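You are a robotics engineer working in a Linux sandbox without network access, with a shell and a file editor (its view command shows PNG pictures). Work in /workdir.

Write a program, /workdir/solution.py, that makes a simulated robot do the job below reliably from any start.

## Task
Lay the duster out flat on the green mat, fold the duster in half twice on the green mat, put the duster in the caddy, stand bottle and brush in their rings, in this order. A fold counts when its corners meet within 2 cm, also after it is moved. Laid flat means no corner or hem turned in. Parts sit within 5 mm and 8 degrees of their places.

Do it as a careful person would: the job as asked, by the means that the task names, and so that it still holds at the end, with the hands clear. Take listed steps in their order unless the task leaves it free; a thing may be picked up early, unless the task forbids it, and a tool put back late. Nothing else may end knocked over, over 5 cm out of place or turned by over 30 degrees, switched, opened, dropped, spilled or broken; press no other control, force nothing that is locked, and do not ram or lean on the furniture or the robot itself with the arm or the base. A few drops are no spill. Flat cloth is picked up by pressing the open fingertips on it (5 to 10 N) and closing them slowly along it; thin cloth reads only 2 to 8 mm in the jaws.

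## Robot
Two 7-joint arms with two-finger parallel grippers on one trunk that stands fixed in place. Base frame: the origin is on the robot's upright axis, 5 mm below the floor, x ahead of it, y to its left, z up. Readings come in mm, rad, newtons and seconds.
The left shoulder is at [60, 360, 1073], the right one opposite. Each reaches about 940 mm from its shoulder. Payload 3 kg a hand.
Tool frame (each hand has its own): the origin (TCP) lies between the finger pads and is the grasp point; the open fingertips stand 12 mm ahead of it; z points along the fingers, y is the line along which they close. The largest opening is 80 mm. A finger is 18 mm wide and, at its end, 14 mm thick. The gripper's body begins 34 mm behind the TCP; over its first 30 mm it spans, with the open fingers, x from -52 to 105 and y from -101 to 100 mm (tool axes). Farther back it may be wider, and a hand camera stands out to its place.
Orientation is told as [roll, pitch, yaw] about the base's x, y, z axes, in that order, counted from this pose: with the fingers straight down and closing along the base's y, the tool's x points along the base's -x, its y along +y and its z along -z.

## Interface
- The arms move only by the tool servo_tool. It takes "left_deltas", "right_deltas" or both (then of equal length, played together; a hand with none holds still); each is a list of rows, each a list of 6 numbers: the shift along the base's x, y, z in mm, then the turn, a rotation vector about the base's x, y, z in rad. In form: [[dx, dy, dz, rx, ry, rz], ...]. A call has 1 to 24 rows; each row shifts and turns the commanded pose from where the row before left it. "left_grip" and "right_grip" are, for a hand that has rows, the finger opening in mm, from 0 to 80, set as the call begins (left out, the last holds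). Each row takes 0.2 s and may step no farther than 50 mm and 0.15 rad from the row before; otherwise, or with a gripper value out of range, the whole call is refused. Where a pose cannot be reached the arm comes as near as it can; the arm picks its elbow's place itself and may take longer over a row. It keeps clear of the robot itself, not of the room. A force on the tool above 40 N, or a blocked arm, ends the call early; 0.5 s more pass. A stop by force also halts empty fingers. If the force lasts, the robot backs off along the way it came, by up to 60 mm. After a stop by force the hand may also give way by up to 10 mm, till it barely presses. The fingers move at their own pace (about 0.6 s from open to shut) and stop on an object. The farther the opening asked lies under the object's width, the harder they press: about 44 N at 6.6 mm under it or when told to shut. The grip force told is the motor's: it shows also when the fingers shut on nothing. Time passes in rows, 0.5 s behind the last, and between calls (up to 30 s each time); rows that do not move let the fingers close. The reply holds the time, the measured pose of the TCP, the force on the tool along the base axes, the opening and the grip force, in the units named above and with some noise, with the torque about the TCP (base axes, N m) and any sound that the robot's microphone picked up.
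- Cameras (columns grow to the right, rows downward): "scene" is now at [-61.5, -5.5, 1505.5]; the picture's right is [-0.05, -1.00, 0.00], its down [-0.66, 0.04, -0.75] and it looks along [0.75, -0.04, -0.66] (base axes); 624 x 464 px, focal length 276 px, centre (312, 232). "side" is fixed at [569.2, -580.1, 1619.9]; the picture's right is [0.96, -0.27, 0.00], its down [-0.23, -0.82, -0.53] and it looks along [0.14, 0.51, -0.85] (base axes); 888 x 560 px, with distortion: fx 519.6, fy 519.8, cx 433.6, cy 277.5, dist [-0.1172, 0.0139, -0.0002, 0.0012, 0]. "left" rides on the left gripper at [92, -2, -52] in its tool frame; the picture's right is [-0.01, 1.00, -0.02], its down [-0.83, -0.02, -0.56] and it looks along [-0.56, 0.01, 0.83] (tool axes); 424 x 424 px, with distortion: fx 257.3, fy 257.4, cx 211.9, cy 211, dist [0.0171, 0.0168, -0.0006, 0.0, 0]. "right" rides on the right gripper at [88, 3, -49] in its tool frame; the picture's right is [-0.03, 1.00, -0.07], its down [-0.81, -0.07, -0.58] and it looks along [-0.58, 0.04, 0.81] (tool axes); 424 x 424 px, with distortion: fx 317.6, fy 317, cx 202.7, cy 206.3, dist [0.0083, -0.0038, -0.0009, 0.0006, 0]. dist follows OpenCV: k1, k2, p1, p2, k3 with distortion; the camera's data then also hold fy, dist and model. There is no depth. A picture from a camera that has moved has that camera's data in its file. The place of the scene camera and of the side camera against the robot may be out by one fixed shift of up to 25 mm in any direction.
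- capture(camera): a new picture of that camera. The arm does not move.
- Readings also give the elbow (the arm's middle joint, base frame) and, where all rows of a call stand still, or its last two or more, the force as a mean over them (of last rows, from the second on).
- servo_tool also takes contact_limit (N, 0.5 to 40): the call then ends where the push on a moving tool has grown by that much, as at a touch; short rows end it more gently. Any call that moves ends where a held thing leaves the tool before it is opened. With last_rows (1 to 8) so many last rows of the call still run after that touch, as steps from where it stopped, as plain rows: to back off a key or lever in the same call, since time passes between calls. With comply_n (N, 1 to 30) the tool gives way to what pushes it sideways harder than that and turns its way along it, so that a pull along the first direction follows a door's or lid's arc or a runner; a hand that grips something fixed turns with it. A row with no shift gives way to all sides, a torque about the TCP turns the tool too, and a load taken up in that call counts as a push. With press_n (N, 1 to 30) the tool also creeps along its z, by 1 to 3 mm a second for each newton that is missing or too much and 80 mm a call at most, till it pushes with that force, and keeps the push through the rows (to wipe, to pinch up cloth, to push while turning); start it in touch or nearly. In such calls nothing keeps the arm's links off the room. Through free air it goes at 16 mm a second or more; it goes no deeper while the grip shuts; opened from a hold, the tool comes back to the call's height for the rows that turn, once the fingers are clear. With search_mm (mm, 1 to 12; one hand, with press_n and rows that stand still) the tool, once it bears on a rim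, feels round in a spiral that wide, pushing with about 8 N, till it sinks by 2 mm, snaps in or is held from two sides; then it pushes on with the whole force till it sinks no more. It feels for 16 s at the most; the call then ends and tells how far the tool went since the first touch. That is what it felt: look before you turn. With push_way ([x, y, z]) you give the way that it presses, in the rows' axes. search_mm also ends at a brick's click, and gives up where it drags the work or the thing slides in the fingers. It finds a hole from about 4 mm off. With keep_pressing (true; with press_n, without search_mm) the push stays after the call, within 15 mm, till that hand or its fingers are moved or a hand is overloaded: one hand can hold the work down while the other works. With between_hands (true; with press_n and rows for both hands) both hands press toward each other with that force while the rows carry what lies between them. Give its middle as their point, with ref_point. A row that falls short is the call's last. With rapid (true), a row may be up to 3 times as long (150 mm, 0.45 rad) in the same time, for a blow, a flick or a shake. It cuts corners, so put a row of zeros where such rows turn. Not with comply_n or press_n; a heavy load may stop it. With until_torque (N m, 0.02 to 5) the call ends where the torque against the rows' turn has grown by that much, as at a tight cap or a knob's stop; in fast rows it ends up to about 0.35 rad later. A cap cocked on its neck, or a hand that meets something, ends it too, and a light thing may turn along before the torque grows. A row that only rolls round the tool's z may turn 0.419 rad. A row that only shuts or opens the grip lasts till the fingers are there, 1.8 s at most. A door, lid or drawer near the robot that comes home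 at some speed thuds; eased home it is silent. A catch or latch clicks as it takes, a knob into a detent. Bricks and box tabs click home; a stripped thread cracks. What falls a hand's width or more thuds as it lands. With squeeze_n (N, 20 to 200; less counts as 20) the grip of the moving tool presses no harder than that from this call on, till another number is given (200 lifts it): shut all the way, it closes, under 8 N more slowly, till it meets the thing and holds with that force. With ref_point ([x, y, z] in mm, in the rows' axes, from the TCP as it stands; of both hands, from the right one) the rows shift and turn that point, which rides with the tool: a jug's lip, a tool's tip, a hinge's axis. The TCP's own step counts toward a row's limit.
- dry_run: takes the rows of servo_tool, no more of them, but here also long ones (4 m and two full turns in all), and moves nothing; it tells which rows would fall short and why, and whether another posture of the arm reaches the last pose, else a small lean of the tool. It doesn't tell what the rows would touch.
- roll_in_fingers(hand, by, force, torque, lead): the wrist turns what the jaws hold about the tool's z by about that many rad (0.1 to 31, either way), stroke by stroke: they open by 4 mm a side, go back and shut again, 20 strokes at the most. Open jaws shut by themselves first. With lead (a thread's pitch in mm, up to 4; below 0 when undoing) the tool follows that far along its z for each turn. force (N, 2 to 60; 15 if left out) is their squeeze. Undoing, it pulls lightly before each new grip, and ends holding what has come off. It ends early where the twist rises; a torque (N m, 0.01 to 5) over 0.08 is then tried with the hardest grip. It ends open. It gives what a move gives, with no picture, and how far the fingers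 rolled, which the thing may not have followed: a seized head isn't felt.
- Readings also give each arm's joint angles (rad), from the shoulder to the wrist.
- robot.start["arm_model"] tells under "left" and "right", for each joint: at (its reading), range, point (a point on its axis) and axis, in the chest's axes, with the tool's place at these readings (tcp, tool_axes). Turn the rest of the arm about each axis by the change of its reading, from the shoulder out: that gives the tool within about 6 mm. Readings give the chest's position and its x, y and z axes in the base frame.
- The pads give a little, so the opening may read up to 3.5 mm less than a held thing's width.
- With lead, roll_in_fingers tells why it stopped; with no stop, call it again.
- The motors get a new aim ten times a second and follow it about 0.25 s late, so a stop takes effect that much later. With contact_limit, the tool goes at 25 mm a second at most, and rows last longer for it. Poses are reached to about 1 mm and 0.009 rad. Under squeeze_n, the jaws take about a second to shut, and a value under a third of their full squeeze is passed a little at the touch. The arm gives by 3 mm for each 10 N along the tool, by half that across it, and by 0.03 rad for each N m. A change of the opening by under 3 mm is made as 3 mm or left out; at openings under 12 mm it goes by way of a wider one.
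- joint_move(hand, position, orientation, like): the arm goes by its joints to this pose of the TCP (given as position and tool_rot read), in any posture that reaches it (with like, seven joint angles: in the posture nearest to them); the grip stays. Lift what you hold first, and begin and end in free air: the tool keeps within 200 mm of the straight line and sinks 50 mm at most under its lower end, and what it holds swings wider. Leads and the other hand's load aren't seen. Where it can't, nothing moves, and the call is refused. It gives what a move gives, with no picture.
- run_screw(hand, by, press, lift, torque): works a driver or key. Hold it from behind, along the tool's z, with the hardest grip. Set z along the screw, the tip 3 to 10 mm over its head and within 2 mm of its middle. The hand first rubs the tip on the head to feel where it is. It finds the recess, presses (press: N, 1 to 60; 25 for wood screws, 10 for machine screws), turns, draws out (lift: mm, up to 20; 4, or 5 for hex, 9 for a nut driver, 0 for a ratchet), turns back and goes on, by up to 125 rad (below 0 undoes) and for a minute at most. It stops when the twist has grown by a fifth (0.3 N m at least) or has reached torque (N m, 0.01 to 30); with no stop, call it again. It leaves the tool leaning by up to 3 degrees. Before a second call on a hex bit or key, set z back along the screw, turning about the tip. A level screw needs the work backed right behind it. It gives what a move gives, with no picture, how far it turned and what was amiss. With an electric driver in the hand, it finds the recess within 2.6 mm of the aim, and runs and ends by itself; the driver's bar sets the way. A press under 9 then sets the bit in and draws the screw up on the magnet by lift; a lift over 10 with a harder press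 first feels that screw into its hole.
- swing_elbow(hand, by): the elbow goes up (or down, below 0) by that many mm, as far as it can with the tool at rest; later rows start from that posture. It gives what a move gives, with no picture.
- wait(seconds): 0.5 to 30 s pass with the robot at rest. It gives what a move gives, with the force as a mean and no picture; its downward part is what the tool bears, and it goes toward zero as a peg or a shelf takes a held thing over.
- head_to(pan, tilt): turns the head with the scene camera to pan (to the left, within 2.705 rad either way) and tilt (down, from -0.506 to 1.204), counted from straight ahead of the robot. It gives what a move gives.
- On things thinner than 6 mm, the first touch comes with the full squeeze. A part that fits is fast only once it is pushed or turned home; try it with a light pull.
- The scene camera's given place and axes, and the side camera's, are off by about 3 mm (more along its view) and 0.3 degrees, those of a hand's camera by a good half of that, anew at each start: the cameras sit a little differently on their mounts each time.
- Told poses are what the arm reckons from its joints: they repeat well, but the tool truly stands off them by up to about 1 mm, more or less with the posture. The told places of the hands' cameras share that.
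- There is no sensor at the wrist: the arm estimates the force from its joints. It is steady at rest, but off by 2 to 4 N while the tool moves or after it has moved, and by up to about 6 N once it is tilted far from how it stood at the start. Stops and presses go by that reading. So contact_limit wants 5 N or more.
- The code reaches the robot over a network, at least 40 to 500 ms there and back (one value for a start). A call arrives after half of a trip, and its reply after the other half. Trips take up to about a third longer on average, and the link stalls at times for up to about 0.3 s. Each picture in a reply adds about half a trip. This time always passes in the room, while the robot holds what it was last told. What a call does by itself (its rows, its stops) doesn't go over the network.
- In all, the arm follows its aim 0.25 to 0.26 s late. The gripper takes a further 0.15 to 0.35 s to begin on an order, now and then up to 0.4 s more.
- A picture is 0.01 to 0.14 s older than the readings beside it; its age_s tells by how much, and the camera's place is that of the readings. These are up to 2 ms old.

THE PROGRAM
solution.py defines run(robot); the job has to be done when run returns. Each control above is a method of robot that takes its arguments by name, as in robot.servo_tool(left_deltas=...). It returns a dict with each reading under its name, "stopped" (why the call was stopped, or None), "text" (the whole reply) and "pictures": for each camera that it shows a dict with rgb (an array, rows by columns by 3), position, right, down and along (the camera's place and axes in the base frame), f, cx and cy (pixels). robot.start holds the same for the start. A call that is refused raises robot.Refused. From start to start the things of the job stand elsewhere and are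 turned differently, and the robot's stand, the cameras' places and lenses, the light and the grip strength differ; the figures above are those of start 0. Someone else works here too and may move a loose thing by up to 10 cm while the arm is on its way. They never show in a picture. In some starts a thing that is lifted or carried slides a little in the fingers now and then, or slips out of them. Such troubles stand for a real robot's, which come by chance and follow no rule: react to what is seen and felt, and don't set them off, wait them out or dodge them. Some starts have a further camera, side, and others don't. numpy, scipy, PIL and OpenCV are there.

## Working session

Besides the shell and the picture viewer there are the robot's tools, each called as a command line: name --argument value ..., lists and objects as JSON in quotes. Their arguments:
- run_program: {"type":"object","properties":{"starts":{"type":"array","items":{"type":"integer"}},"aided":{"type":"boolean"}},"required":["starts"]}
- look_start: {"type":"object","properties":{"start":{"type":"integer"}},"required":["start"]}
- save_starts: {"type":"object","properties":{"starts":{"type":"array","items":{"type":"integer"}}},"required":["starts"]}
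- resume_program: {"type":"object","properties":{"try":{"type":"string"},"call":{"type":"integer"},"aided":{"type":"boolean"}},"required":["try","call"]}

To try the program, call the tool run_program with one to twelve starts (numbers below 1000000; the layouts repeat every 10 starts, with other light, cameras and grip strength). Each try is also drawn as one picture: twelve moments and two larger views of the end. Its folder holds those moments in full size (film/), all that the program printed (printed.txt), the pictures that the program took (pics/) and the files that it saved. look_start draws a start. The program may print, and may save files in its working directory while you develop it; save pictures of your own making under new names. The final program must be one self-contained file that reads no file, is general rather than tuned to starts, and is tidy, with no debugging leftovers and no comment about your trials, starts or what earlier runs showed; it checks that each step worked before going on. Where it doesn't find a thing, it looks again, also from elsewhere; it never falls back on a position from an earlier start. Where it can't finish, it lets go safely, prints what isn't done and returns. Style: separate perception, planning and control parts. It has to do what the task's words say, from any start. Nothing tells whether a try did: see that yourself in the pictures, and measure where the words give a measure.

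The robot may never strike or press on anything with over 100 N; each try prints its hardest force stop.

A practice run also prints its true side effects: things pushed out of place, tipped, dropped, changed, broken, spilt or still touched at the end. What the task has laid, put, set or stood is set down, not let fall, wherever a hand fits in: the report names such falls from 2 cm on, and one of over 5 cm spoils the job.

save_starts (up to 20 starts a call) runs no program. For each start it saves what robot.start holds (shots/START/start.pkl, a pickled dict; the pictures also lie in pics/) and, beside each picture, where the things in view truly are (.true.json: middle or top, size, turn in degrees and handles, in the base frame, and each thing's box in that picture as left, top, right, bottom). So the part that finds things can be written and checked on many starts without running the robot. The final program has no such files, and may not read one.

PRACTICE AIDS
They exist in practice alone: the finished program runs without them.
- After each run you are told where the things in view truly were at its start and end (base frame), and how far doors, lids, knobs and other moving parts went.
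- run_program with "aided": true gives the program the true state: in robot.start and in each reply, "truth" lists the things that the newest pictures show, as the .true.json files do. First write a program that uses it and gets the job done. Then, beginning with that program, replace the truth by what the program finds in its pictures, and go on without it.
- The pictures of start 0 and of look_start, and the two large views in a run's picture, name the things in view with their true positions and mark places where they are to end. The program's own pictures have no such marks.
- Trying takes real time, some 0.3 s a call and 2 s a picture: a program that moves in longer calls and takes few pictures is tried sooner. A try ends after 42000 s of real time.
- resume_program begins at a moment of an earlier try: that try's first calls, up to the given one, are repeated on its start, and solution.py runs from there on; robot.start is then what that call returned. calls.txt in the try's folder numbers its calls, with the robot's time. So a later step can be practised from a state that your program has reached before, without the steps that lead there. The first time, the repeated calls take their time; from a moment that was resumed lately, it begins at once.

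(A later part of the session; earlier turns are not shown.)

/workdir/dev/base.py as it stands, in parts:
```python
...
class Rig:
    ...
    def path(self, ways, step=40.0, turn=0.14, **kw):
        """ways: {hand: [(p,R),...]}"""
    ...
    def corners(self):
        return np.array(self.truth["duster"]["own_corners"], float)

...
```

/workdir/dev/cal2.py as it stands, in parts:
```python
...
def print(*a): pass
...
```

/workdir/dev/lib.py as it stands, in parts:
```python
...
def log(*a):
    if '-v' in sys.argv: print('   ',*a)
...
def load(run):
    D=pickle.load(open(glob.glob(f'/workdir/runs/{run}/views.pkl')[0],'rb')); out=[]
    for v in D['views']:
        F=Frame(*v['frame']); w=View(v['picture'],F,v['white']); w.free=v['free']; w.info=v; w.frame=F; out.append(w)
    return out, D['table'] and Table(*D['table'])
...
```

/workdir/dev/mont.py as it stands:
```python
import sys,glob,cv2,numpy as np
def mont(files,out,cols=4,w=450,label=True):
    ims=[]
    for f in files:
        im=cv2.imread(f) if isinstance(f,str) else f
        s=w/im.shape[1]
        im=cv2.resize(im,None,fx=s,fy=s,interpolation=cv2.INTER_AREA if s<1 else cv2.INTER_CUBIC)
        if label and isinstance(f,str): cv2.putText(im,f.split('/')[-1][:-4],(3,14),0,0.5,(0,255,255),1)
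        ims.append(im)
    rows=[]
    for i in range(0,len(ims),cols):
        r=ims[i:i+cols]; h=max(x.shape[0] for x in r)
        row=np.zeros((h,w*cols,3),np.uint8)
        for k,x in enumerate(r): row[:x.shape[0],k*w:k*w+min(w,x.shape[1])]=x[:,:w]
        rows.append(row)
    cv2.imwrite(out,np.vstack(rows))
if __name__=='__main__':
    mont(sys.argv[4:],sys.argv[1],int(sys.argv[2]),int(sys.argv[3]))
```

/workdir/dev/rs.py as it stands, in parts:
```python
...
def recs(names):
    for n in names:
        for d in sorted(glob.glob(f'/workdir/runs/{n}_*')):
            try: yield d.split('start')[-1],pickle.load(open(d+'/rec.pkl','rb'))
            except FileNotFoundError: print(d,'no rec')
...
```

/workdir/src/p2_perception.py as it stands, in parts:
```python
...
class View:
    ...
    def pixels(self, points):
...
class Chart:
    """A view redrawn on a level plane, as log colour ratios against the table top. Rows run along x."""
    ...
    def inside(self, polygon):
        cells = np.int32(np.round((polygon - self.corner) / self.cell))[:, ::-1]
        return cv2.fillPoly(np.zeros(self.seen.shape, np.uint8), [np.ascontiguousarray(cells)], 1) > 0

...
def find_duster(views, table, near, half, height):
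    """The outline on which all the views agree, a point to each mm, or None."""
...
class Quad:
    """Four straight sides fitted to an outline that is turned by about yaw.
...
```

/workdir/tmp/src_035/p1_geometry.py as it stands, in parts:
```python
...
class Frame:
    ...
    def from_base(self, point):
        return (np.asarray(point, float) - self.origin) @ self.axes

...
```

run_program --starts '[60,61,72,63,64,65,66,67,68,79]' --aided true

```text
start 60: the program ran to its end; ended at 352 s after 181 calls; force stops 0; side effects: none; picture: runs/037_start60/film.png
truly, at the start (base frame, mm): duster middle [757.0, -393.0, 763.0], its own corners [[747.0, -414.0, 747.0], [868.0, -434.0, 748.0], [732.0, -291.0, 749.0], [609.0, -460.0, 749.0]], 36% lying open; green mat top [772.0, -140.0, 745.0], turned -85.0 degrees; caddy top [666.0, 158.0, 749.0], turned -84.0 degrees; caddy middle [706.0, 162.0, 765.0], turned -84.0 degrees; shelf cleaner bottle middle [794.0, 369.0, 816.0], turned -98.0 degrees; round shelf brush middle [667.0, 312.0, 793.0], turned -75.0 degrees
truly, at the end (base frame, mm): duster middle [766.0, -182.0, 748.0], its own corners [[624.0, -350.0, 748.0], [928.0, -325.0, 748.0], [899.0, -18.0, 750.0], [600.0, -42.0, 749.0]], 98% lying open; green mat top [772.0, -140.0, 745.0], turned -85.0 degrees; caddy top [666.0, 158.0, 749.0], turned -84.0 degrees; caddy middle [706.0, 162.0, 765.0], turned -84.0 degrees; shelf cleaner bottle middle [794.0, 369.0, 816.0], turned -98.0 degrees; round shelf brush middle [667.0, 312.0, 793.0], turned -75.0 degrees
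truly, parts that move: ceiling light switch turns from -7 (shut) to 7 (open) degrees: 7 at the start, 7 to 7 on the way, 7 at the end; shelf light switch turns from -7 (shut) to 7 (open) degrees: 7 at the start, 7 to 7 on the way, 7 at the end

start 61: the program ran to its end; ended at 376 s after 157 calls; force stops 0; side effects: none; picture: runs/037_start61/film.png
truly, at the start (base frame, mm): duster middle [824.0, -272.0, 763.0], its own corners [[815.0, -294.0, 745.0], [937.0, -311.0, 745.0], [765.0, -173.0, 747.0], [689.0, -323.0, 748.0]], 32% lying open; green mat top [754.0, 8.0, 742.0], turned -80.0 degrees; caddy top [721.0, 304.0, 746.0], turned -60.0 degrees; caddy middle [756.0, 324.0, 762.0], turned -60.0 degrees; shelf cleaner bottle middle [732.0, 487.0, 813.0], turned -61.0 degrees; round shelf brush middle [619.0, 444.0, 790.0], turned -88.0 degrees
truly, at the end (base frame, mm): duster middle [720.0, 302.0, 759.0], its own corners [[698.0, 196.0, 756.0], [697.0, 199.0, 749.0], [703.0, 205.0, 766.0], [686.0, 201.0, 765.0]], 26% lying open; green mat top [754.0, 8.0, 742.0], turned -80.0 degrees; caddy top [721.0, 304.0, 746.0], turned -60.0 degrees; caddy middle [756.0, 324.0, 762.0], turned -60.0 degrees; shelf cleaner bottle middle [732.0, 487.0, 813.0], turned -61.0 degrees; round shelf brush middle [619.0, 444.0, 790.0], turned -88.0 degrees; ceiling light switch middle [768.0, -605.0, 1145.0], turned to 7.0 degrees (shut -7.0, open 7.0)
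truly, parts that move: ceiling light switch turns from -7 (shut) to 7 (open) degrees: 7 at the start, 7 to 7 on the way, 7 at the end; shelf light switch turns from -7 (shut) to 7 (open) degrees: 7 at the start, 7 to 7 on the way, 7 at the end

start 72: the program ran to its end; ended at 445 s after 173 calls; force stops 0; side effects: none; picture: runs/037_start72/film.png
truly, at the start (base frame, mm): duster middle [795.0, -375.0, 764.0], its own corners [[777.0, -392.0, 747.0], [872.0, -480.0, 748.0], [825.0, -268.0, 749.0], [646.0, -339.0, 750.0]], 34% lying open; green mat top [766.0, -156.0, 745.0], turned -94.0 degrees; caddy top [714.0, 166.0, 749.0], turned -95.0 degrees; caddy middle [754.0, 163.0, 765.0], turned -95.0 degrees; shelf cleaner bottle middle [860.0, 313.0, 816.0], turned -81.0 degrees; round shelf brush middle [728.0, 339.0, 793.0], turned -88.0 degrees
truly, at the end (base frame, mm): duster middle [702.0, 162.0, 762.0], its own corners [[629.0, 95.0, 758.0], [621.0, 90.0, 752.0], [641.0, 96.0, 770.0], [623.0, 98.0, 766.0]], 24% lying open; green mat top [766.0, -156.0, 745.0], turned -94.0 degrees; caddy top [714.0, 166.0, 749.0], turned -95.0 degrees; caddy middle [754.0, 163.0, 765.0], turned -95.0 degrees; shelf cleaner bottle middle [860.0, 313.0, 816.0], turned -81.0 degrees; round shelf brush middle [728.0, 339.0, 793.0], turned -88.0 degrees; shelf light switch middle [598.0, -751.0, 1148.0], turned to 7.0 degrees (shut -7.0, open 7.0); ceiling light switch middle [625.0, -753.0, 1148.0], turned to 7.0 degrees (shut -7.0, open 7.0)
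truly, parts that move: shelf light switch turns from -7 (shut) to 7 (open) degrees: 7 at the start, 7 to 7 on the way, 7 at the end; ceiling light switch turns from -7 (shut) to 7 (open) degrees: 7 at the start, 7 to 7 on the way, 7 at the end

start 63: the program ran to its end; ended at 413 s after 168 calls; force stops 0; side effects: none; picture: runs/037_start63/film.png
truly, at the start (base frame, mm): duster middle [597.0, -685.0, 766.0], its own corners [[579.0, -695.0, 751.0], [664.0, -781.0, 749.0], [639.0, -544.0, 752.0], [443.0, -654.0, 751.0]], 34% lying open; green mat top [666.0, -400.0, 747.0], turned -98.0 degrees; caddy top [678.0, -126.0, 751.0], turned -76.0 degrees; caddy middle [716.0, -116.0, 767.0], turned -76.0 degrees; shelf cleaner bottle middle [786.0, 93.0, 818.0], turned -71.0 degrees; round shelf brush middle [681.0, 102.0, 795.0], turned -79.0 degrees
truly, at the end (base frame, mm): duster middle [673.0, -128.0, 763.0], its own corners [[611.0, -219.0, 762.0], [617.0, -222.0, 754.0], [629.0, -216.0, 772.0], [616.0, -219.0, 769.0]], 26% lying open; green mat top [666.0, -400.0, 747.0], turned -98.0 degrees; caddy top [678.0, -126.0, 751.0], turned -76.0 degrees; caddy middle [716.0, -116.0, 767.0], turned -76.0 degrees; shelf cleaner bottle middle [786.0, 93.0, 818.0], turned -71.0 degrees; round shelf brush middle [681.0, 102.0, 795.0], turned -79.0 degrees
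truly, parts that move: ceiling light switch turns from -7 (shut) to 7 (open) degrees: 7 at the start, 7 to 7 on the way, 7 at the end; shelf light switch turns from -7 (shut) to 7 (open) degrees: 7 at the start, 7 to 7 on the way, 7 at the end

start 64: the program ran to its end; ended at 397 s after 157 calls; force stops 0; side effects: none; picture: runs/037_start64/film.png
truly, at the start (base frame, mm): duster middle [687.0, -403.0, 756.0], its own corners [[671.0, -418.0, 742.0], [751.0, -511.0, 742.0], [724.0, -240.0, 744.0], [542.0, -360.0, 743.0]], 42% lying open; green mat top [748.0, -194.0, 739.0], turned -96.0 degrees; caddy top [718.0, 86.0, 743.0], turned -72.0 degrees; caddy middle [756.0, 99.0, 759.0], turned -72.0 degrees; shelf cleaner bottle middle [854.0, 301.0, 810.0], turned -112.0 degrees; round shelf brush middle [746.0, 310.0, 787.0], turned -135.0 degrees
truly, at the end (base frame, mm): duster middle [707.0, 75.0, 757.0], its own corners [[654.0, -7.0, 767.0], [658.0, -23.0, 746.0], [666.0, -9.0, 776.0], [655.0, -5.0, 773.0]], 26% lying open; green mat top [748.0, -194.0, 739.0], turned -96.0 degrees; caddy top [718.0, 86.0, 743.0], turned -72.0 degrees; caddy middle [756.0, 99.0, 759.0], turned -72.0 degrees; shelf cleaner bottle middle [854.0, 301.0, 810.0], turned -112.0 degrees; round shelf brush middle [746.0, 310.0, 787.0], turned -135.0 degrees
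truly, parts that move: shelf light switch turns from -7 (shut) to 7 (open) degrees: 7 at the start, 7 to 7 on the way, 7 at the end; ceiling light switch turns from -7 (shut) to 7 (open) degrees: 7 at the start, 7 to 7 on the way, 7 at the end

start 65: the program ran to its end; ended at 481 s after 214 calls; force stops 0; side effects: none; picture: runs/037_start65/film.png
truly, at the start (base frame, mm): duster middle [831.0, -393.0, 756.0], its own corners [[811.0, -406.0, 739.0], [896.0, -488.0, 739.0], [844.0, -273.0, 741.0], [685.0, -360.0, 741.0]], 33% lying open; green mat top [770.0, -208.0, 736.0], turned -89.0 degrees; caddy top [757.0, 81.0, 740.0], turned -79.0 degrees; caddy middle [796.0, 88.0, 756.0], turned -79.0 degrees; shelf cleaner bottle middle [813.0, 277.0, 807.0], turned -110.0 degrees; round shelf brush middle [689.0, 265.0, 784.0], turned -75.0 degrees
truly, at the end (base frame, mm): duster middle [755.0, 81.0, 753.0], its own corners [[690.0, -6.0, 751.0], [690.0, -11.0, 743.0], [704.0, 4.0, 762.0], [695.0, 4.0, 757.0]], 24% lying open; green mat top [770.0, -208.0, 736.0], turned -89.0 degrees; caddy top [757.0, 81.0, 740.0], turned -79.0 degrees; caddy middle [796.0, 88.0, 756.0], turned -79.0 degrees; shelf cleaner bottle middle [813.0, 277.0, 807.0], turned -110.0 degrees; round shelf brush middle [689.0, 265.0, 784.0], turned -75.0 degrees
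truly, parts that move: ceiling light switch turns from -7 (shut) to 7 (open) degrees: 7 at the start, 7 to 7 on the way, 7 at the end; shelf light switch turns from -7 (shut) to 7 (open) degrees: 7 at the start, 7 to 7 on the way, 7 at the end

start 66: the program ran to its end; ended at 431 s after 167 calls; force stops 0; side effects: none; picture: runs/037_start66/film.png
truly, at the start (base frame, mm): duster middle [766.0, -407.0, 751.0], its own corners [[746.0, -419.0, 734.0], [843.0, -494.0, 734.0], [769.0, -278.0, 735.0], [604.0, -402.0, 736.0]], 34% lying open; green mat top [775.0, -153.0, 731.0], turned -90.0 degrees; caddy top [710.0, 172.0, 735.0], turned -90.0 degrees; caddy middle [750.0, 172.0, 751.0], turned -90.0 degrees; shelf cleaner bottle middle [845.0, 346.0, 802.0], turned -115.0 degrees; round shelf brush middle [703.0, 339.0, 779.0], turned -67.0 degrees
truly, at the end (base frame, mm): duster middle [706.0, 166.0, 749.0], its own corners [[630.0, 88.0, 749.0], [631.0, 87.0, 738.0], [638.0, 96.0, 758.0], [625.0, 100.0, 756.0]], 26% lying open; green mat top [775.0, -153.0, 731.0], turned -90.0 degrees; caddy top [710.0, 172.0, 735.0], turned -90.0 degrees; caddy middle [750.0, 172.0, 751.0], turned -90.0 degrees; shelf cleaner bottle middle [845.0, 346.0, 802.0], turned -115.0 degrees; round shelf brush middle [703.0, 339.0, 779.0], turned -67.0 degrees; shelf light switch middle [650.0, -759.0, 1134.0], turned to 7.0 degrees (shut -7.0, open 7.0)
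truly, parts that move: shelf light switch turns from -7 (shut) to 7 (open) degrees: 7 at the start, 7 to 7 on the way, 7 at the end; ceiling light switch turns from -7 (shut) to 7 (open) degrees: 7 at the start, 7 to 7 on the way, 7 at the end

start 67: the program ran to its end; ended at 379 s after 164 calls; force stops 0; side effects: none; picture: runs/037_start67/film.png
truly, at the start (base frame, mm): duster middle [817.0, -388.0, 759.0], its own corners [[807.0, -412.0, 742.0], [927.0, -447.0, 742.0], [790.0, -278.0, 744.0], [664.0, -430.0, 744.0]], 35% lying open; green mat top [762.0, -110.0, 740.0], turned -84.0 degrees; caddy top [655.0, 175.0, 743.0], turned -81.0 degrees; caddy middle [694.0, 181.0, 759.0], turned -81.0 degrees; shelf cleaner bottle middle [783.0, 353.0, 810.0], turned -99.0 degrees; round shelf brush middle [634.0, 378.0, 787.0], turned -112.0 degrees
truly, at the end (base frame, mm): duster middle [647.0, 174.0, 757.0], its own corners [[573.0, 91.0, 756.0], [581.0, 88.0, 746.0], [593.0, 90.0, 765.0], [585.0, 89.0, 761.0]], 25% lying open; green mat top [762.0, -110.0, 740.0], turned -84.0 degrees; caddy top [655.0, 175.0, 743.0], turned -81.0 degrees; caddy middle [694.0, 181.0, 759.0], turned -81.0 degrees; shelf cleaner bottle middle [783.0, 353.0, 810.0], turned -99.0 degrees; round shelf brush middle [634.0, 378.0, 787.0], turned -112.0 degrees

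start 68: the program ran to its end; ended at 314 s after 148 calls; force stops 0; side effects: none; picture: runs/037_start68/film.png
truly, at the start (base frame, mm): duster middle [813.0, -329.0, 762.0], its own corners [[803.0, -354.0, 745.0], [920.0, -368.0, 745.0], [783.0, -220.0, 746.0], [662.0, -387.0, 747.0]], 35% lying open; green mat top [752.0, -72.0, 742.0], turned -85.0 degrees; caddy top [723.0, 235.0, 746.0], turned -83.0 degrees; caddy middle [763.0, 240.0, 762.0], turned -83.0 degrees; shelf cleaner bottle middle [771.0, 434.0, 813.0], turned -61.0 degrees; round shelf brush middle [642.0, 387.0, 790.0], turned -78.0 degrees; shelf light switch middle [682.0, -686.0, 1145.0], turned to 7.0 degrees (shut -7.0, open 7.0); ceiling light switch middle [709.0, -684.0, 1145.0], turned to 7.0 degrees (shut -7.0, open 7.0)
truly, at the end (base frame, mm): duster middle [720.0, 232.0, 760.0], its own corners [[652.0, 153.0, 763.0], [658.0, 139.0, 749.0], [665.0, 148.0, 767.0], [651.0, 159.0, 769.0]], 26% lying open; green mat top [752.0, -72.0, 742.0], turned -85.0 degrees; caddy top [723.0, 235.0, 746.0], turned -83.0 degrees; caddy middle [763.0, 240.0, 762.0], turned -83.0 degrees; shelf cleaner bottle middle [771.0, 434.0, 813.0], turned -61.0 degrees; round shelf brush middle [642.0, 387.0, 790.0], turned -78.0 degrees; shelf light switch middle [682.0, -686.0, 1145.0], turned to 7.0 degrees (shut -7.0, open 7.0); ceiling light switch middle [709.0, -684.0, 1145.0], turned to 7.0 degrees (shut -7.0, open 7.0)
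truly, parts that move: shelf light switch turns from -7 (shut) to 7 (open) degrees: 7 at the start, 7 to 7 on the way, 7 at the end; ceiling light switch turns from -7 (shut) to 7 (open) degrees: 7 at the start, 7 to 7 on the way, 7 at the end

start 79: the program ran to its end; ended at 314 s after 133 calls; force stops 0; side effects: none; picture: runs/037_start79/film.png
truly, at the start (base frame, mm): duster middle [689.0, -484.0, 767.0], its own corners [[679.0, -503.0, 752.0], [801.0, -534.0, 752.0], [644.0, -389.0, 752.0], [541.0, -527.0, 754.0]], 34% lying open; green mat top [719.0, -251.0, 749.0], turned -100.0 degrees; caddy top [740.0, 66.0, 753.0], turned -107.0 degrees; caddy middle [778.0, 54.0, 769.0], turned -107.0 degrees; shelf cleaner bottle middle [866.0, 223.0, 820.0], turned -104.0 degrees; round shelf brush middle [769.0, 231.0, 797.0], turned -86.0 degrees
truly, at the end (base frame, mm): duster middle [732.0, 70.0, 766.0], its own corners [[638.0, 21.0, 766.0], [641.0, 14.0, 756.0], [641.0, 24.0, 777.0], [635.0, 27.0, 773.0]], 26% lying open; green mat top [719.0, -251.0, 749.0], turned -100.0 degrees; caddy top [740.0, 66.0, 753.0], turned -107.0 degrees; caddy middle [778.0, 54.0, 769.0], turned -107.0 degrees; shelf cleaner bottle middle [866.0, 223.0, 820.0], turned -104.0 degrees; round shelf brush middle [769.0, 231.0, 797.0], turned -86.0 degrees; shelf light switch middle [492.0, -826.0, 1152.0], turned to 7.0 degrees (shut -7.0, open 7.0); ceiling light switch middle [519.0, -830.0, 1152.0], turned to 7.0 degrees (shut -7.0, open 7.0)
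truly, parts that move: shelf light switch turns from -7 (shut) to 7 (open) degrees: 7 at the start, 7 to 7 on the way, 7 at the end; ceiling light switch turns from -7 (shut) to 7 (open) degrees: 7 at the start, 7 to 7 on the way, 7 at the end
```

```bash
cd /workdir && python dev/rs.py 037; for d in runs/037_*; do echo ${d##*_} tugs $(grep -c '] tug [lr]' $d/log.txt) sheet $(grep -c 'tug sheet' $d/log.txt) hem $(grep -c 'choice.* 3.1' $d/log.txt) $(grep -h -E 'VARIANT|STOP|Error|Setback:' $d/log.txt | cut -c13-100); done
```

```text
fold1
60 -
61 r z28 d1.9 s-0.2 hem-25 miss -4,+21 l13 t-x 25 gap +5,-4,+16 | l z28 d1.9 s+0.0 hem-25 miss -5,+9 l12 t-x 23 gap -7,+1,+5
63 r z30 d1.9 s+0.2 hem-24 miss -10,-2 l14 t-x 23 gap -3,-3,+16 | l z45 d1.3 s-0.2 hem-20 miss -2,-7 l13 t-x 44 gap +0,-10,+8
64 r z28 d1.9 s-0.2 hem-21 miss +8,+23 l1 t-x 6 gap -14,-3,+21 | l z28 d1.3 s+0.0 hem-19 miss +2,+12 l9 t-x 23 gap -8,-7,+10
65 r z28 d1.9 s+0.4 hem-25 miss +2,+8 l10 t-x 22 gap -0,-3,+10 | l z28 d1.3 s-0.0 hem-22 miss -2,+1 l8 t-x 23 gap -1,-3,+6
66 r z28 d1.9 s-0.2 hem-25 miss -3,+11 l13 t-x 23 gap +3,-1,+21 | l z28 d1.5 s-0.0 hem-22 miss -7,+5 l13 t-x 29 gap +0,-3,+8
67 r z29 d1.9 s+0.4 hem-25 miss -3,+9 l10 t-x 21 gap -4,-9,+18 | l z29 d1.7 s+0.0 hem-25 miss -15,+6 l18 t-x 28 gap -1,-6,+8
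68 r z28 d1.9 s-0.2 hem-21 miss -0,+20 l9 t-x 23 gap -4,-4,+20 | l z27 d1.7 s+0.0 hem-18 miss -1,+6 l8 t-x 26 gap -6,-2,+7
72 r z28 d1.9 s-0.2 hem-22 miss -9,+10 l10 t-x 21 gap +0,+0,+8 | l z28 d1.5 s+0.0 hem-20 miss -7,-0 l9 t-x 29 gap +2,+1,+8
79 r z26 d1.9 s-0.2 hem-25 miss -3,+2 l16 t-x 22 gap -0,-3,+19 | l z28 d1.3 s-0.0 hem-17 miss -3,-11 l9 t-x 27 gap +5,-8,+5
mean [-1.9 -3.3 16.6 -1.8 -4.2  7.2] sd [5.1 2.3 4.4 4.1 3.7 1.5]
fold2
60 -
61 r z43 d1.7 s-0.2 w5.1 err-3 yaw-0.01 miss -1,-7 held +24,+48,+8 +18,+59,+4 t-x +44,+50 | +5,+6 +14,-8 +0,+1 =17/22
63 r z42 d1.9 s-0.2 w5.0 err-4 yaw-0.02 miss -2,-0 held +24,+55,-2 +17,+58,+5 t-x +36,+58 | +6,-3 +3,+1 -6,+2 =13/19
64 r z43 d1.9 s-0.2 w4.8 err-5 yaw+0.01 miss +3,+4 held +12,+44,+3 +3,+54,+12 t-x +26,+46 | +4,-14 +4,-10 +2,-1 =14/20
65 r z42 d1.9 s-0.4 w5.0 err-2 yaw-0.03 miss +4,-4 held +19,+46,-11 +8,+53,-6 t-x +24,+49 | +4,+0 +1,-8 -5,-5 =10/19
66 r z43 d1.9 s-0.2 w4.9 err-4 yaw-0.01 miss +5,-11 held +22,+53,-1 +15,+58,-0 t-x +34,+54 | +3,+4 +7,-4 -4,+1 =12/19
67 r z41 d1.9 s-0.2 w4.8 err+1 yaw-0.00 miss -11,-4 held +20,+52,-2 +15,+56,+7 t-x +29,+55 | +10,-3 +4,+3 +0,+2 =11/19
68 r z42 d1.7 s-0.2 w4.9 err-3 yaw-0.01 miss -1,-6 held +22,+46,+2 -2,+56,+10 t-x +38,+48 | +3,-4 +5,-6 -7,+0 =13/20
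72 r z41 d1.9 s-0.2 w5.1 err-1 yaw-0.02 miss +0,+1 held +25,+50,+4 +1,+55,+8 t-x +38,+50 | -1,-0 +13,-5 -2,-3 =16/18
79 r z43 d1.9 s-0.2 w5.2 err+2 yaw-0.01 miss -6,-7 held +20,+52,+0 +4,+53,+19 t-x +37,+52 | +5,-1 +15,-5 +12,-5 =16/23
mean [ 4.2 -1.6  7.5 -4.6 -1.1 -1. ] sd [2.7 5.2 5.  3.8 5.6 2.8]
stow
60 -
61 l z43 d1.3 s+0.0 w9.3 edge +6,+8 +14,-3 -2,+7 =19/25 | bay +1,+3 +8,-7 -8,-2 =17/20 off -2,-1 +0.02
63 r z44 d1.3 s+0.2 w9.2 edge +6,+0 +3,+4 -8,+7 =16/26 | bay +5,-4 +0,-3 -13,-3 =18/22 off -5,-1 +0.01
64 l z43 d1.3 s-0.0 w9.8 edge +8,-6 +8,+0 +4,+10 =16/33 | bay -0,-16 -2,-18 -11,-11 =18/34 off -14,-7 -0.04
65 l z42 d1.3 s+0.0 w9.7 edge +4,+3 +2,-4 -8,+1 =12/26 | bay -1,-5 -7,-14 -16,-13 =21/28 off -2,+0 -0.05
66 l z43 d1.3 s-0.0 w9.4 edge +4,+6 +8,-1 -6,+4 =14/24 | bay +1,-1 +6,-13 -7,-9 =14/23 off -4,-6 -0.02
67 l z42 d1.3 s+0.0 w9.4 edge +11,-0 +4,+5 -3,+8 =16/25 | bay +8,-4 -4,-0 -12,-0 =20/23 off -8,+0 -0.02
68 l z44 d1.3 s-0.0 w9.4 edge +6,-0 +6,-2 -8,+6 =16/28 | bay +4,-15 +4,-21 -8,-8 =21/29 off -3,-3 +0.01
72 l z43 d1.3 s-0.0 w10.1 edge +2,+4 +13,+2 -4,+3 =16/26 | bay -8,-5 -2,-8 -20,-7 =21/28 off -12,-5 -0.01
79 l z43 d1.3 s-0.0 w9.0 edge +7,+2 +14,+1 +11,+1 =14/27 | bay +5,-6 +10,-11 +3,-10 =14/23 off -9,+1 -0.02
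mean [  1.6  -5.9   1.5 -10.6 -10.3  -7. ] sd [4.3 5.8 5.5 6.2 6.1 4.1]
change [-2.6 -4.3 -6.  -6.  -9.2 -5.9] sd [2.4 2.7 4.1 4.1 4.9 2.9]
start60 tugs 18 sheet 1 hem 0 etback: not aligned
start61 tugs 3 sheet 1 hem 0 VARIANT 40
start63 tugs 7 sheet 0 hem 0 VARIANT 40
start64 tugs 2 sheet 2 hem 0 VARIANT 64
start65 tugs 10 sheet 1 hem 0 VARIANT 64
start66 tugs 4 sheet 2 hem 0 VARIANT 40
start67 tugs 3 sheet 2 hem 0 VARIANT 40
start68 tugs 3 sheet 1 hem 0 VARIANT 64
start72 tugs 6 sheet 1 hem 0 VARIANT 40
start79 tugs 4 sheet 0 hem 0 VARIANT 40
```

```bash
cd /workdir && for s in 60; do grep -E "quad|tug|choice" runs/037_start$s/log.txt | sed -E 's/^\[[^]]*\] *//; s/ +/ /g; s/, /,/g' | tr '\n' ' ' | sed 's/quad/\n/g' | cut -c1-170; done; echo; python - <<'E'
import sys; sys.path.insert(0,'/workdir/dev'); from rs import *
for s,r in recs(['037']):
    if 'flat' in r: print(s,*[I(c[:2]) for c in r['flat']['C']])
E
python dev/mont.py tmp/m.png 4 400 runs/037_start60/v0[567].png runs/037_start60/v1[0369].png runs/037_start60/v20.png
```

```text
tug right [ -45. -157.] [ 86. 125.] 0.7 
 [ 23.9 -45.4] 0.31 [292. 306. 241. 301.] [ 4. 23. 16. 12.] 14 0.77 choice 31269 1.6 tug right [ -45. -222.] [-127. -217.] 0.0 
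 [ 0.8 -56.7] 0.1 [276. 317. 271. 298.] [ 2. 13. 7. 4.] 14 0.83 choice 23564 1.6 tug right [-122. 53.] [-175. 98.] 0.0 
 [-24.7 -35.9] 0.1 [309. 319. 281. 320.] [ 8. 10. 2. 7.] 14 0.92 choice 5087 1.6 tug right [-140. -196.] [-175. -187.] 0.0 
 [-38.3 -39.8] -0.01 [315. 323. 276. 315.] [ 3. 13. 5. 3.] 14 0.92 choice 6364 1.6 tug right [ 77. -180.] [ 116. -181.] 0.4 
 [-25.3 -46.1] 0.09 [302. 321. 291. 318.] [ 2. 7. 5. 10.] 15 0.94 choice 3979 1.6 tug right [-143. -202.] [-175. -199.] 0.0 
 [-34.7 -51.1] 0.0 [317. 322. 282. 319.] [ 3. 12. 7. 9.] 12 0.94 choice 4062 1.6 tug right [ 86. -191.] [ 116. -187.] 0.4 
 [-23.3 -56.8] 0.1 [308. 319. 285. 321.] [ 3. 10. 5. 11.] 15 0.94 choice 5128 1.6 tug right [-139. -218.] [-169. -205.] 0.0 
 [-30.2 -56.3] 0.02 [315. 329. 281. 307.] [ 1. 15. 4. 8.] 11 0.93 choice 4378 1.6 tug right [-171. 74.] [-181. 104.] 0.0 
 [-40.7 -43.2] -0.01 [323. 321. 279. 321.] [ 3. 12. 7. 7.] 16 0.95 choice 4497 1.6 tug right [ 77. -187.] [ 111. -187.] 0.4 
 [-26. -52.2] 0.07 [316. 321. 281. 321.] [ 3. 12. 4. 12.] 17 0.94 choice 4768 1.6 tug right [-145. -211.] [-181. -193.] 0.0 
 [-36.5 -50.7] -0.01 [317. 327. 282. 304.] [ 2. 15. 3. 6.] 10 0.93 choice 4622 1.6 tug right [ 81. -194.] [ 111. -193.] 0.4 
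 [-24.6 -58.7] 0.06 [317. 322. 281. 321.] [ 2. 12. 5. 13.] 17 0.94 choice 4747 1.6 tug right [-146. -216.] [-181. -199.] 0.0 
 [-34.8 -57.9] -0.02 [318. 327. 282. 305.] [ 2. 16. 2. 7.] 10 0.93 choice 4650 1.6 tug right [ 81. -203.] [ 116. -199.] 0.4 
 [-20.8 -65.4] 0.07 [319. 321. 281. 321.] [ 3. 13. 5. 13.] 18 0.94 choice 5487 1.6 tug right [-140. -224.] [-175. -205.] 0.0 
 [-30.5 -62.9] -0.01 [317. 327. 283. 300.] [ 1. 16. 2. 6.] 11 0.92 choice 5823 1.6 tug right [-167. 68.] [-181. 104.] 0.0 
 [-43.8 -45.5] -0.04 [327. 322. 282. 320.] [ 4. 16. 1. 6.] 10 0.96 choice 4044 1.6 tug right [ 73. -194.] [ 105. -187.] 0.4 
 [-31.6 -50.8] 0.05 [321. 320. 283. 321.] [ 4. 13. 6. 10.] 18 0.95 choice 3783 1.6 tug right [-154. -205.] [-187. -193.] 0.0 
 [-36.1 -51.2] 0.0 [314. 327. 320. 309.] [ 1. 12. 8. 8.] 10 0.99 tug sheet 

61 -167,-199 +144,-175 +135,+131 -175,+117
63 -178,-206 +137,-193 +132,+118 -183,+111
64 -153,-214 +141,-201 +147,+109 -149,+100
65 -171,-183 +131,-196 +153,+113 -155,+122
66 -167,-190 +145,-182 +130,+132 -159,+124
67 -165,-198 +145,-186 +137,+126 -175,+116
68 -158,-205 +152,-185 +144,+122 -161,+109
72 -169,-182 +134,-181 +130,+129 -182,+126
79 -155,-201 +155,-197 +153,+117 -154,+105
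```

View /workdir/tmp/m.png

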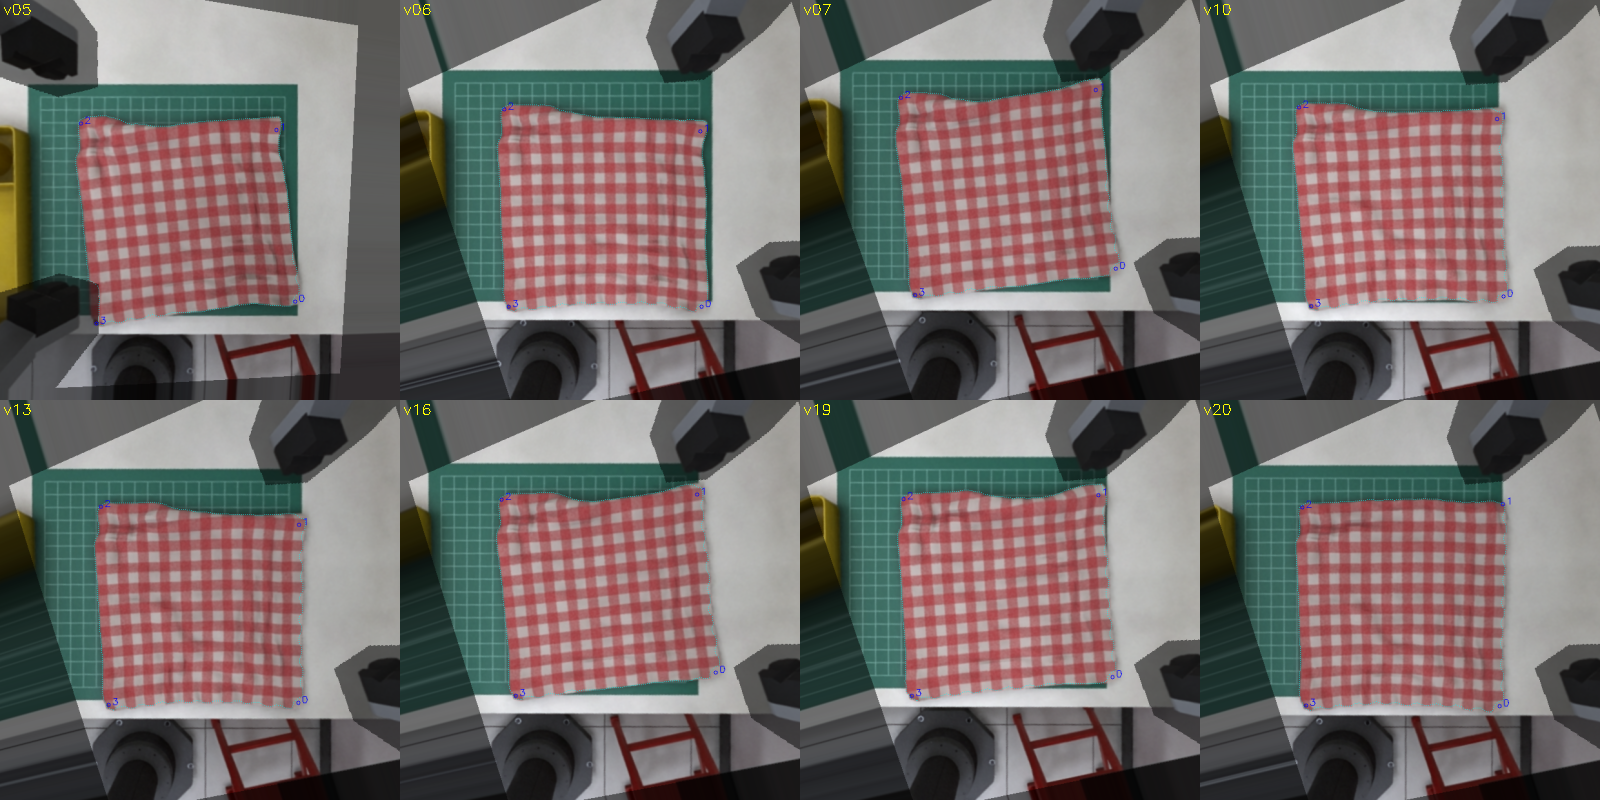

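```bash
cd /workdir && cat > tmp/t.py <<'E'
exec(open('/workdir/dev/lib.py').read())
V,T=load('037_start60'); ims=[]
for n in (9,12):
    v=[v for v in V if v.info['n']==n][0]; C=v.frame.from_base(np.array(v.info['truth']['duster']['own_corners']))
    ch=Chart(v,(-30,-50),220.,4.); o=find_duster([v],T,np.array((-30,-50)),310.,4.); q=Quad(o); print(C.round().tolist(),q.corners.round().tolist())
    im=np.uint8((ch.rgb/v.white*200).clip(0,255))[...,::-1].copy(); p=np.int32(o-ch.corner); im[p[:,0],p[:,1]]=(255,0,0)
    for c in q.corners: cv2.circle(im,tuple(int(x) for x in (c-ch.corner)[::-1]),3,(0,255,255),-1)
    ims+=[im[::-1,::-1],cv2.applyColorMap(np.uint8((ch.redness*400).clip(0,255)),cv2.COLORMAP_JET)[::-1,::-1]]
    print(np.percentile(ch.redness[ch.inside(o)],[5,15,30,40,50,60,70,85,95]),v.white)
cv2.imwrite('m.png',np.hstack(ims))
E
python tmp/t.py
```

```text
[[-173.0, -216.0, 3.0], [104.0, -207.0, 3.0], [121.0, 101.0, 5.0], [-187.0, 82.0, 5.0]] [[-186.0, 88.0], [129.0, 116.0], [108.0, -211.0], [-172.0, -219.0]]
[0.06 0.1  0.3  0.4  0.43 0.45 0.49 0.71 0.77] [192.08 169.2  169.8 ]
[[-186.0, -204.0, 3.0], [91.0, -205.0, 3.0], [118.0, 102.0, 5.0], [-189.0, 91.0, 4.0]] [[-187.0, 97.0], [129.0, 117.0], [98.0, -209.0], [-185.0, -207.0]]
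[0.06 0.1  0.3  0.4  0.43 0.45 0.49 0.71 0.77] [192.08 169.2  169.8 ]
```

View /workdir/tmp/m.png

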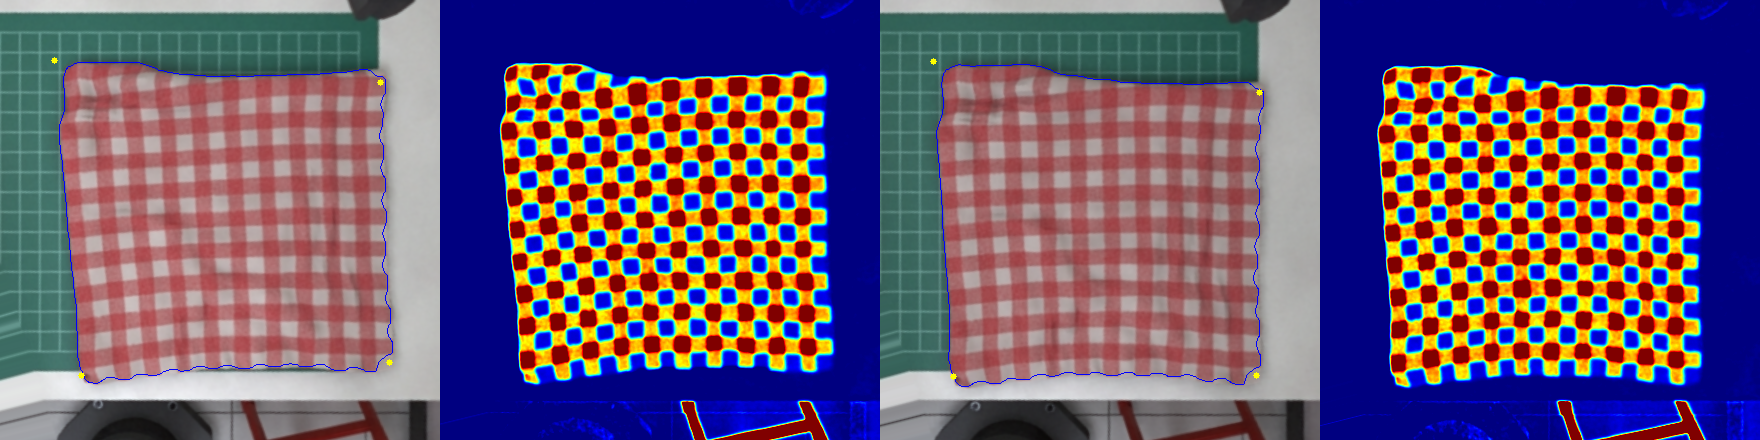

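```bash
cd /workdir && cat > tmp/t.py <<'E'
exec(open('/workdir/dev/lib.py').read())
ims=[]
for run,ns in (('037_start60',(0,1,2,3)),('035_start50',(2,)),('037_start65',(2,)),('037_start67',(2,)),('037_start61',(2,))):
    V,T=load(run); W=[v for v in V if v.info['camera']=='right'][3:]
    print(run,[l[13:].strip() for l in open(f'/workdir/runs/{run}/log.txt') if 'tug' in l or 'tip err' in l][:2])
    for n in ns:
        v=W[n]; im=np.uint8((v.picture['rgb']/v.white*200).clip(0,255))[...,::-1].copy()
        C=v.frame.from_base(np.array(v.info['truth']['duster']['own_corners']))
        for i,p in enumerate(v.pixels(C)): cv2.circle(im,tuple(int(x) for x in p),4,(255,0,0),1); cv2.putText(im,str(i),(int(p[0])+6,int(p[1])),0,.5,(255,0,0))
        cv2.putText(im,f"{run} {n}",(5,15),0,.5,(0,255,255)); ims.append(im)
cv2.imwrite('/workdir/tmp/m.png',np.vstack([np.hstack(ims[:4]),np.hstack(ims[4:8])]))
E
python tmp/t.py
```

```text
037_start60 ['tip error [4.6 2.3] [ 0.3 -1. ] 2.6', 'tug right [ -45. -157.] [ 86. 125.] 0.7']
035_start50 ['tip error [0.7 4.9] [ 0.3 -1. ] 2.55', 'tug right [ -49. -152.] [ 73. 127.] 0.5']
037_start65 ['tip error [ 1.5 -2.8] [ 0.2 -1. ] 1.66', 'tug right [ 75. -81.] [ 88. 129.] 0.4']
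037_start67 ['tip error [1.9 2. ] [ 0.4 -0.9] 2.03', 'tug right [  17. -181.] [ 72. 126.] 0.6']
037_start61 ['tip error [2.2 1. ] [ 0.6 -0.8] 1.72', 'tug right [ -12. -187.] [  9. 127.] 0.4']
```

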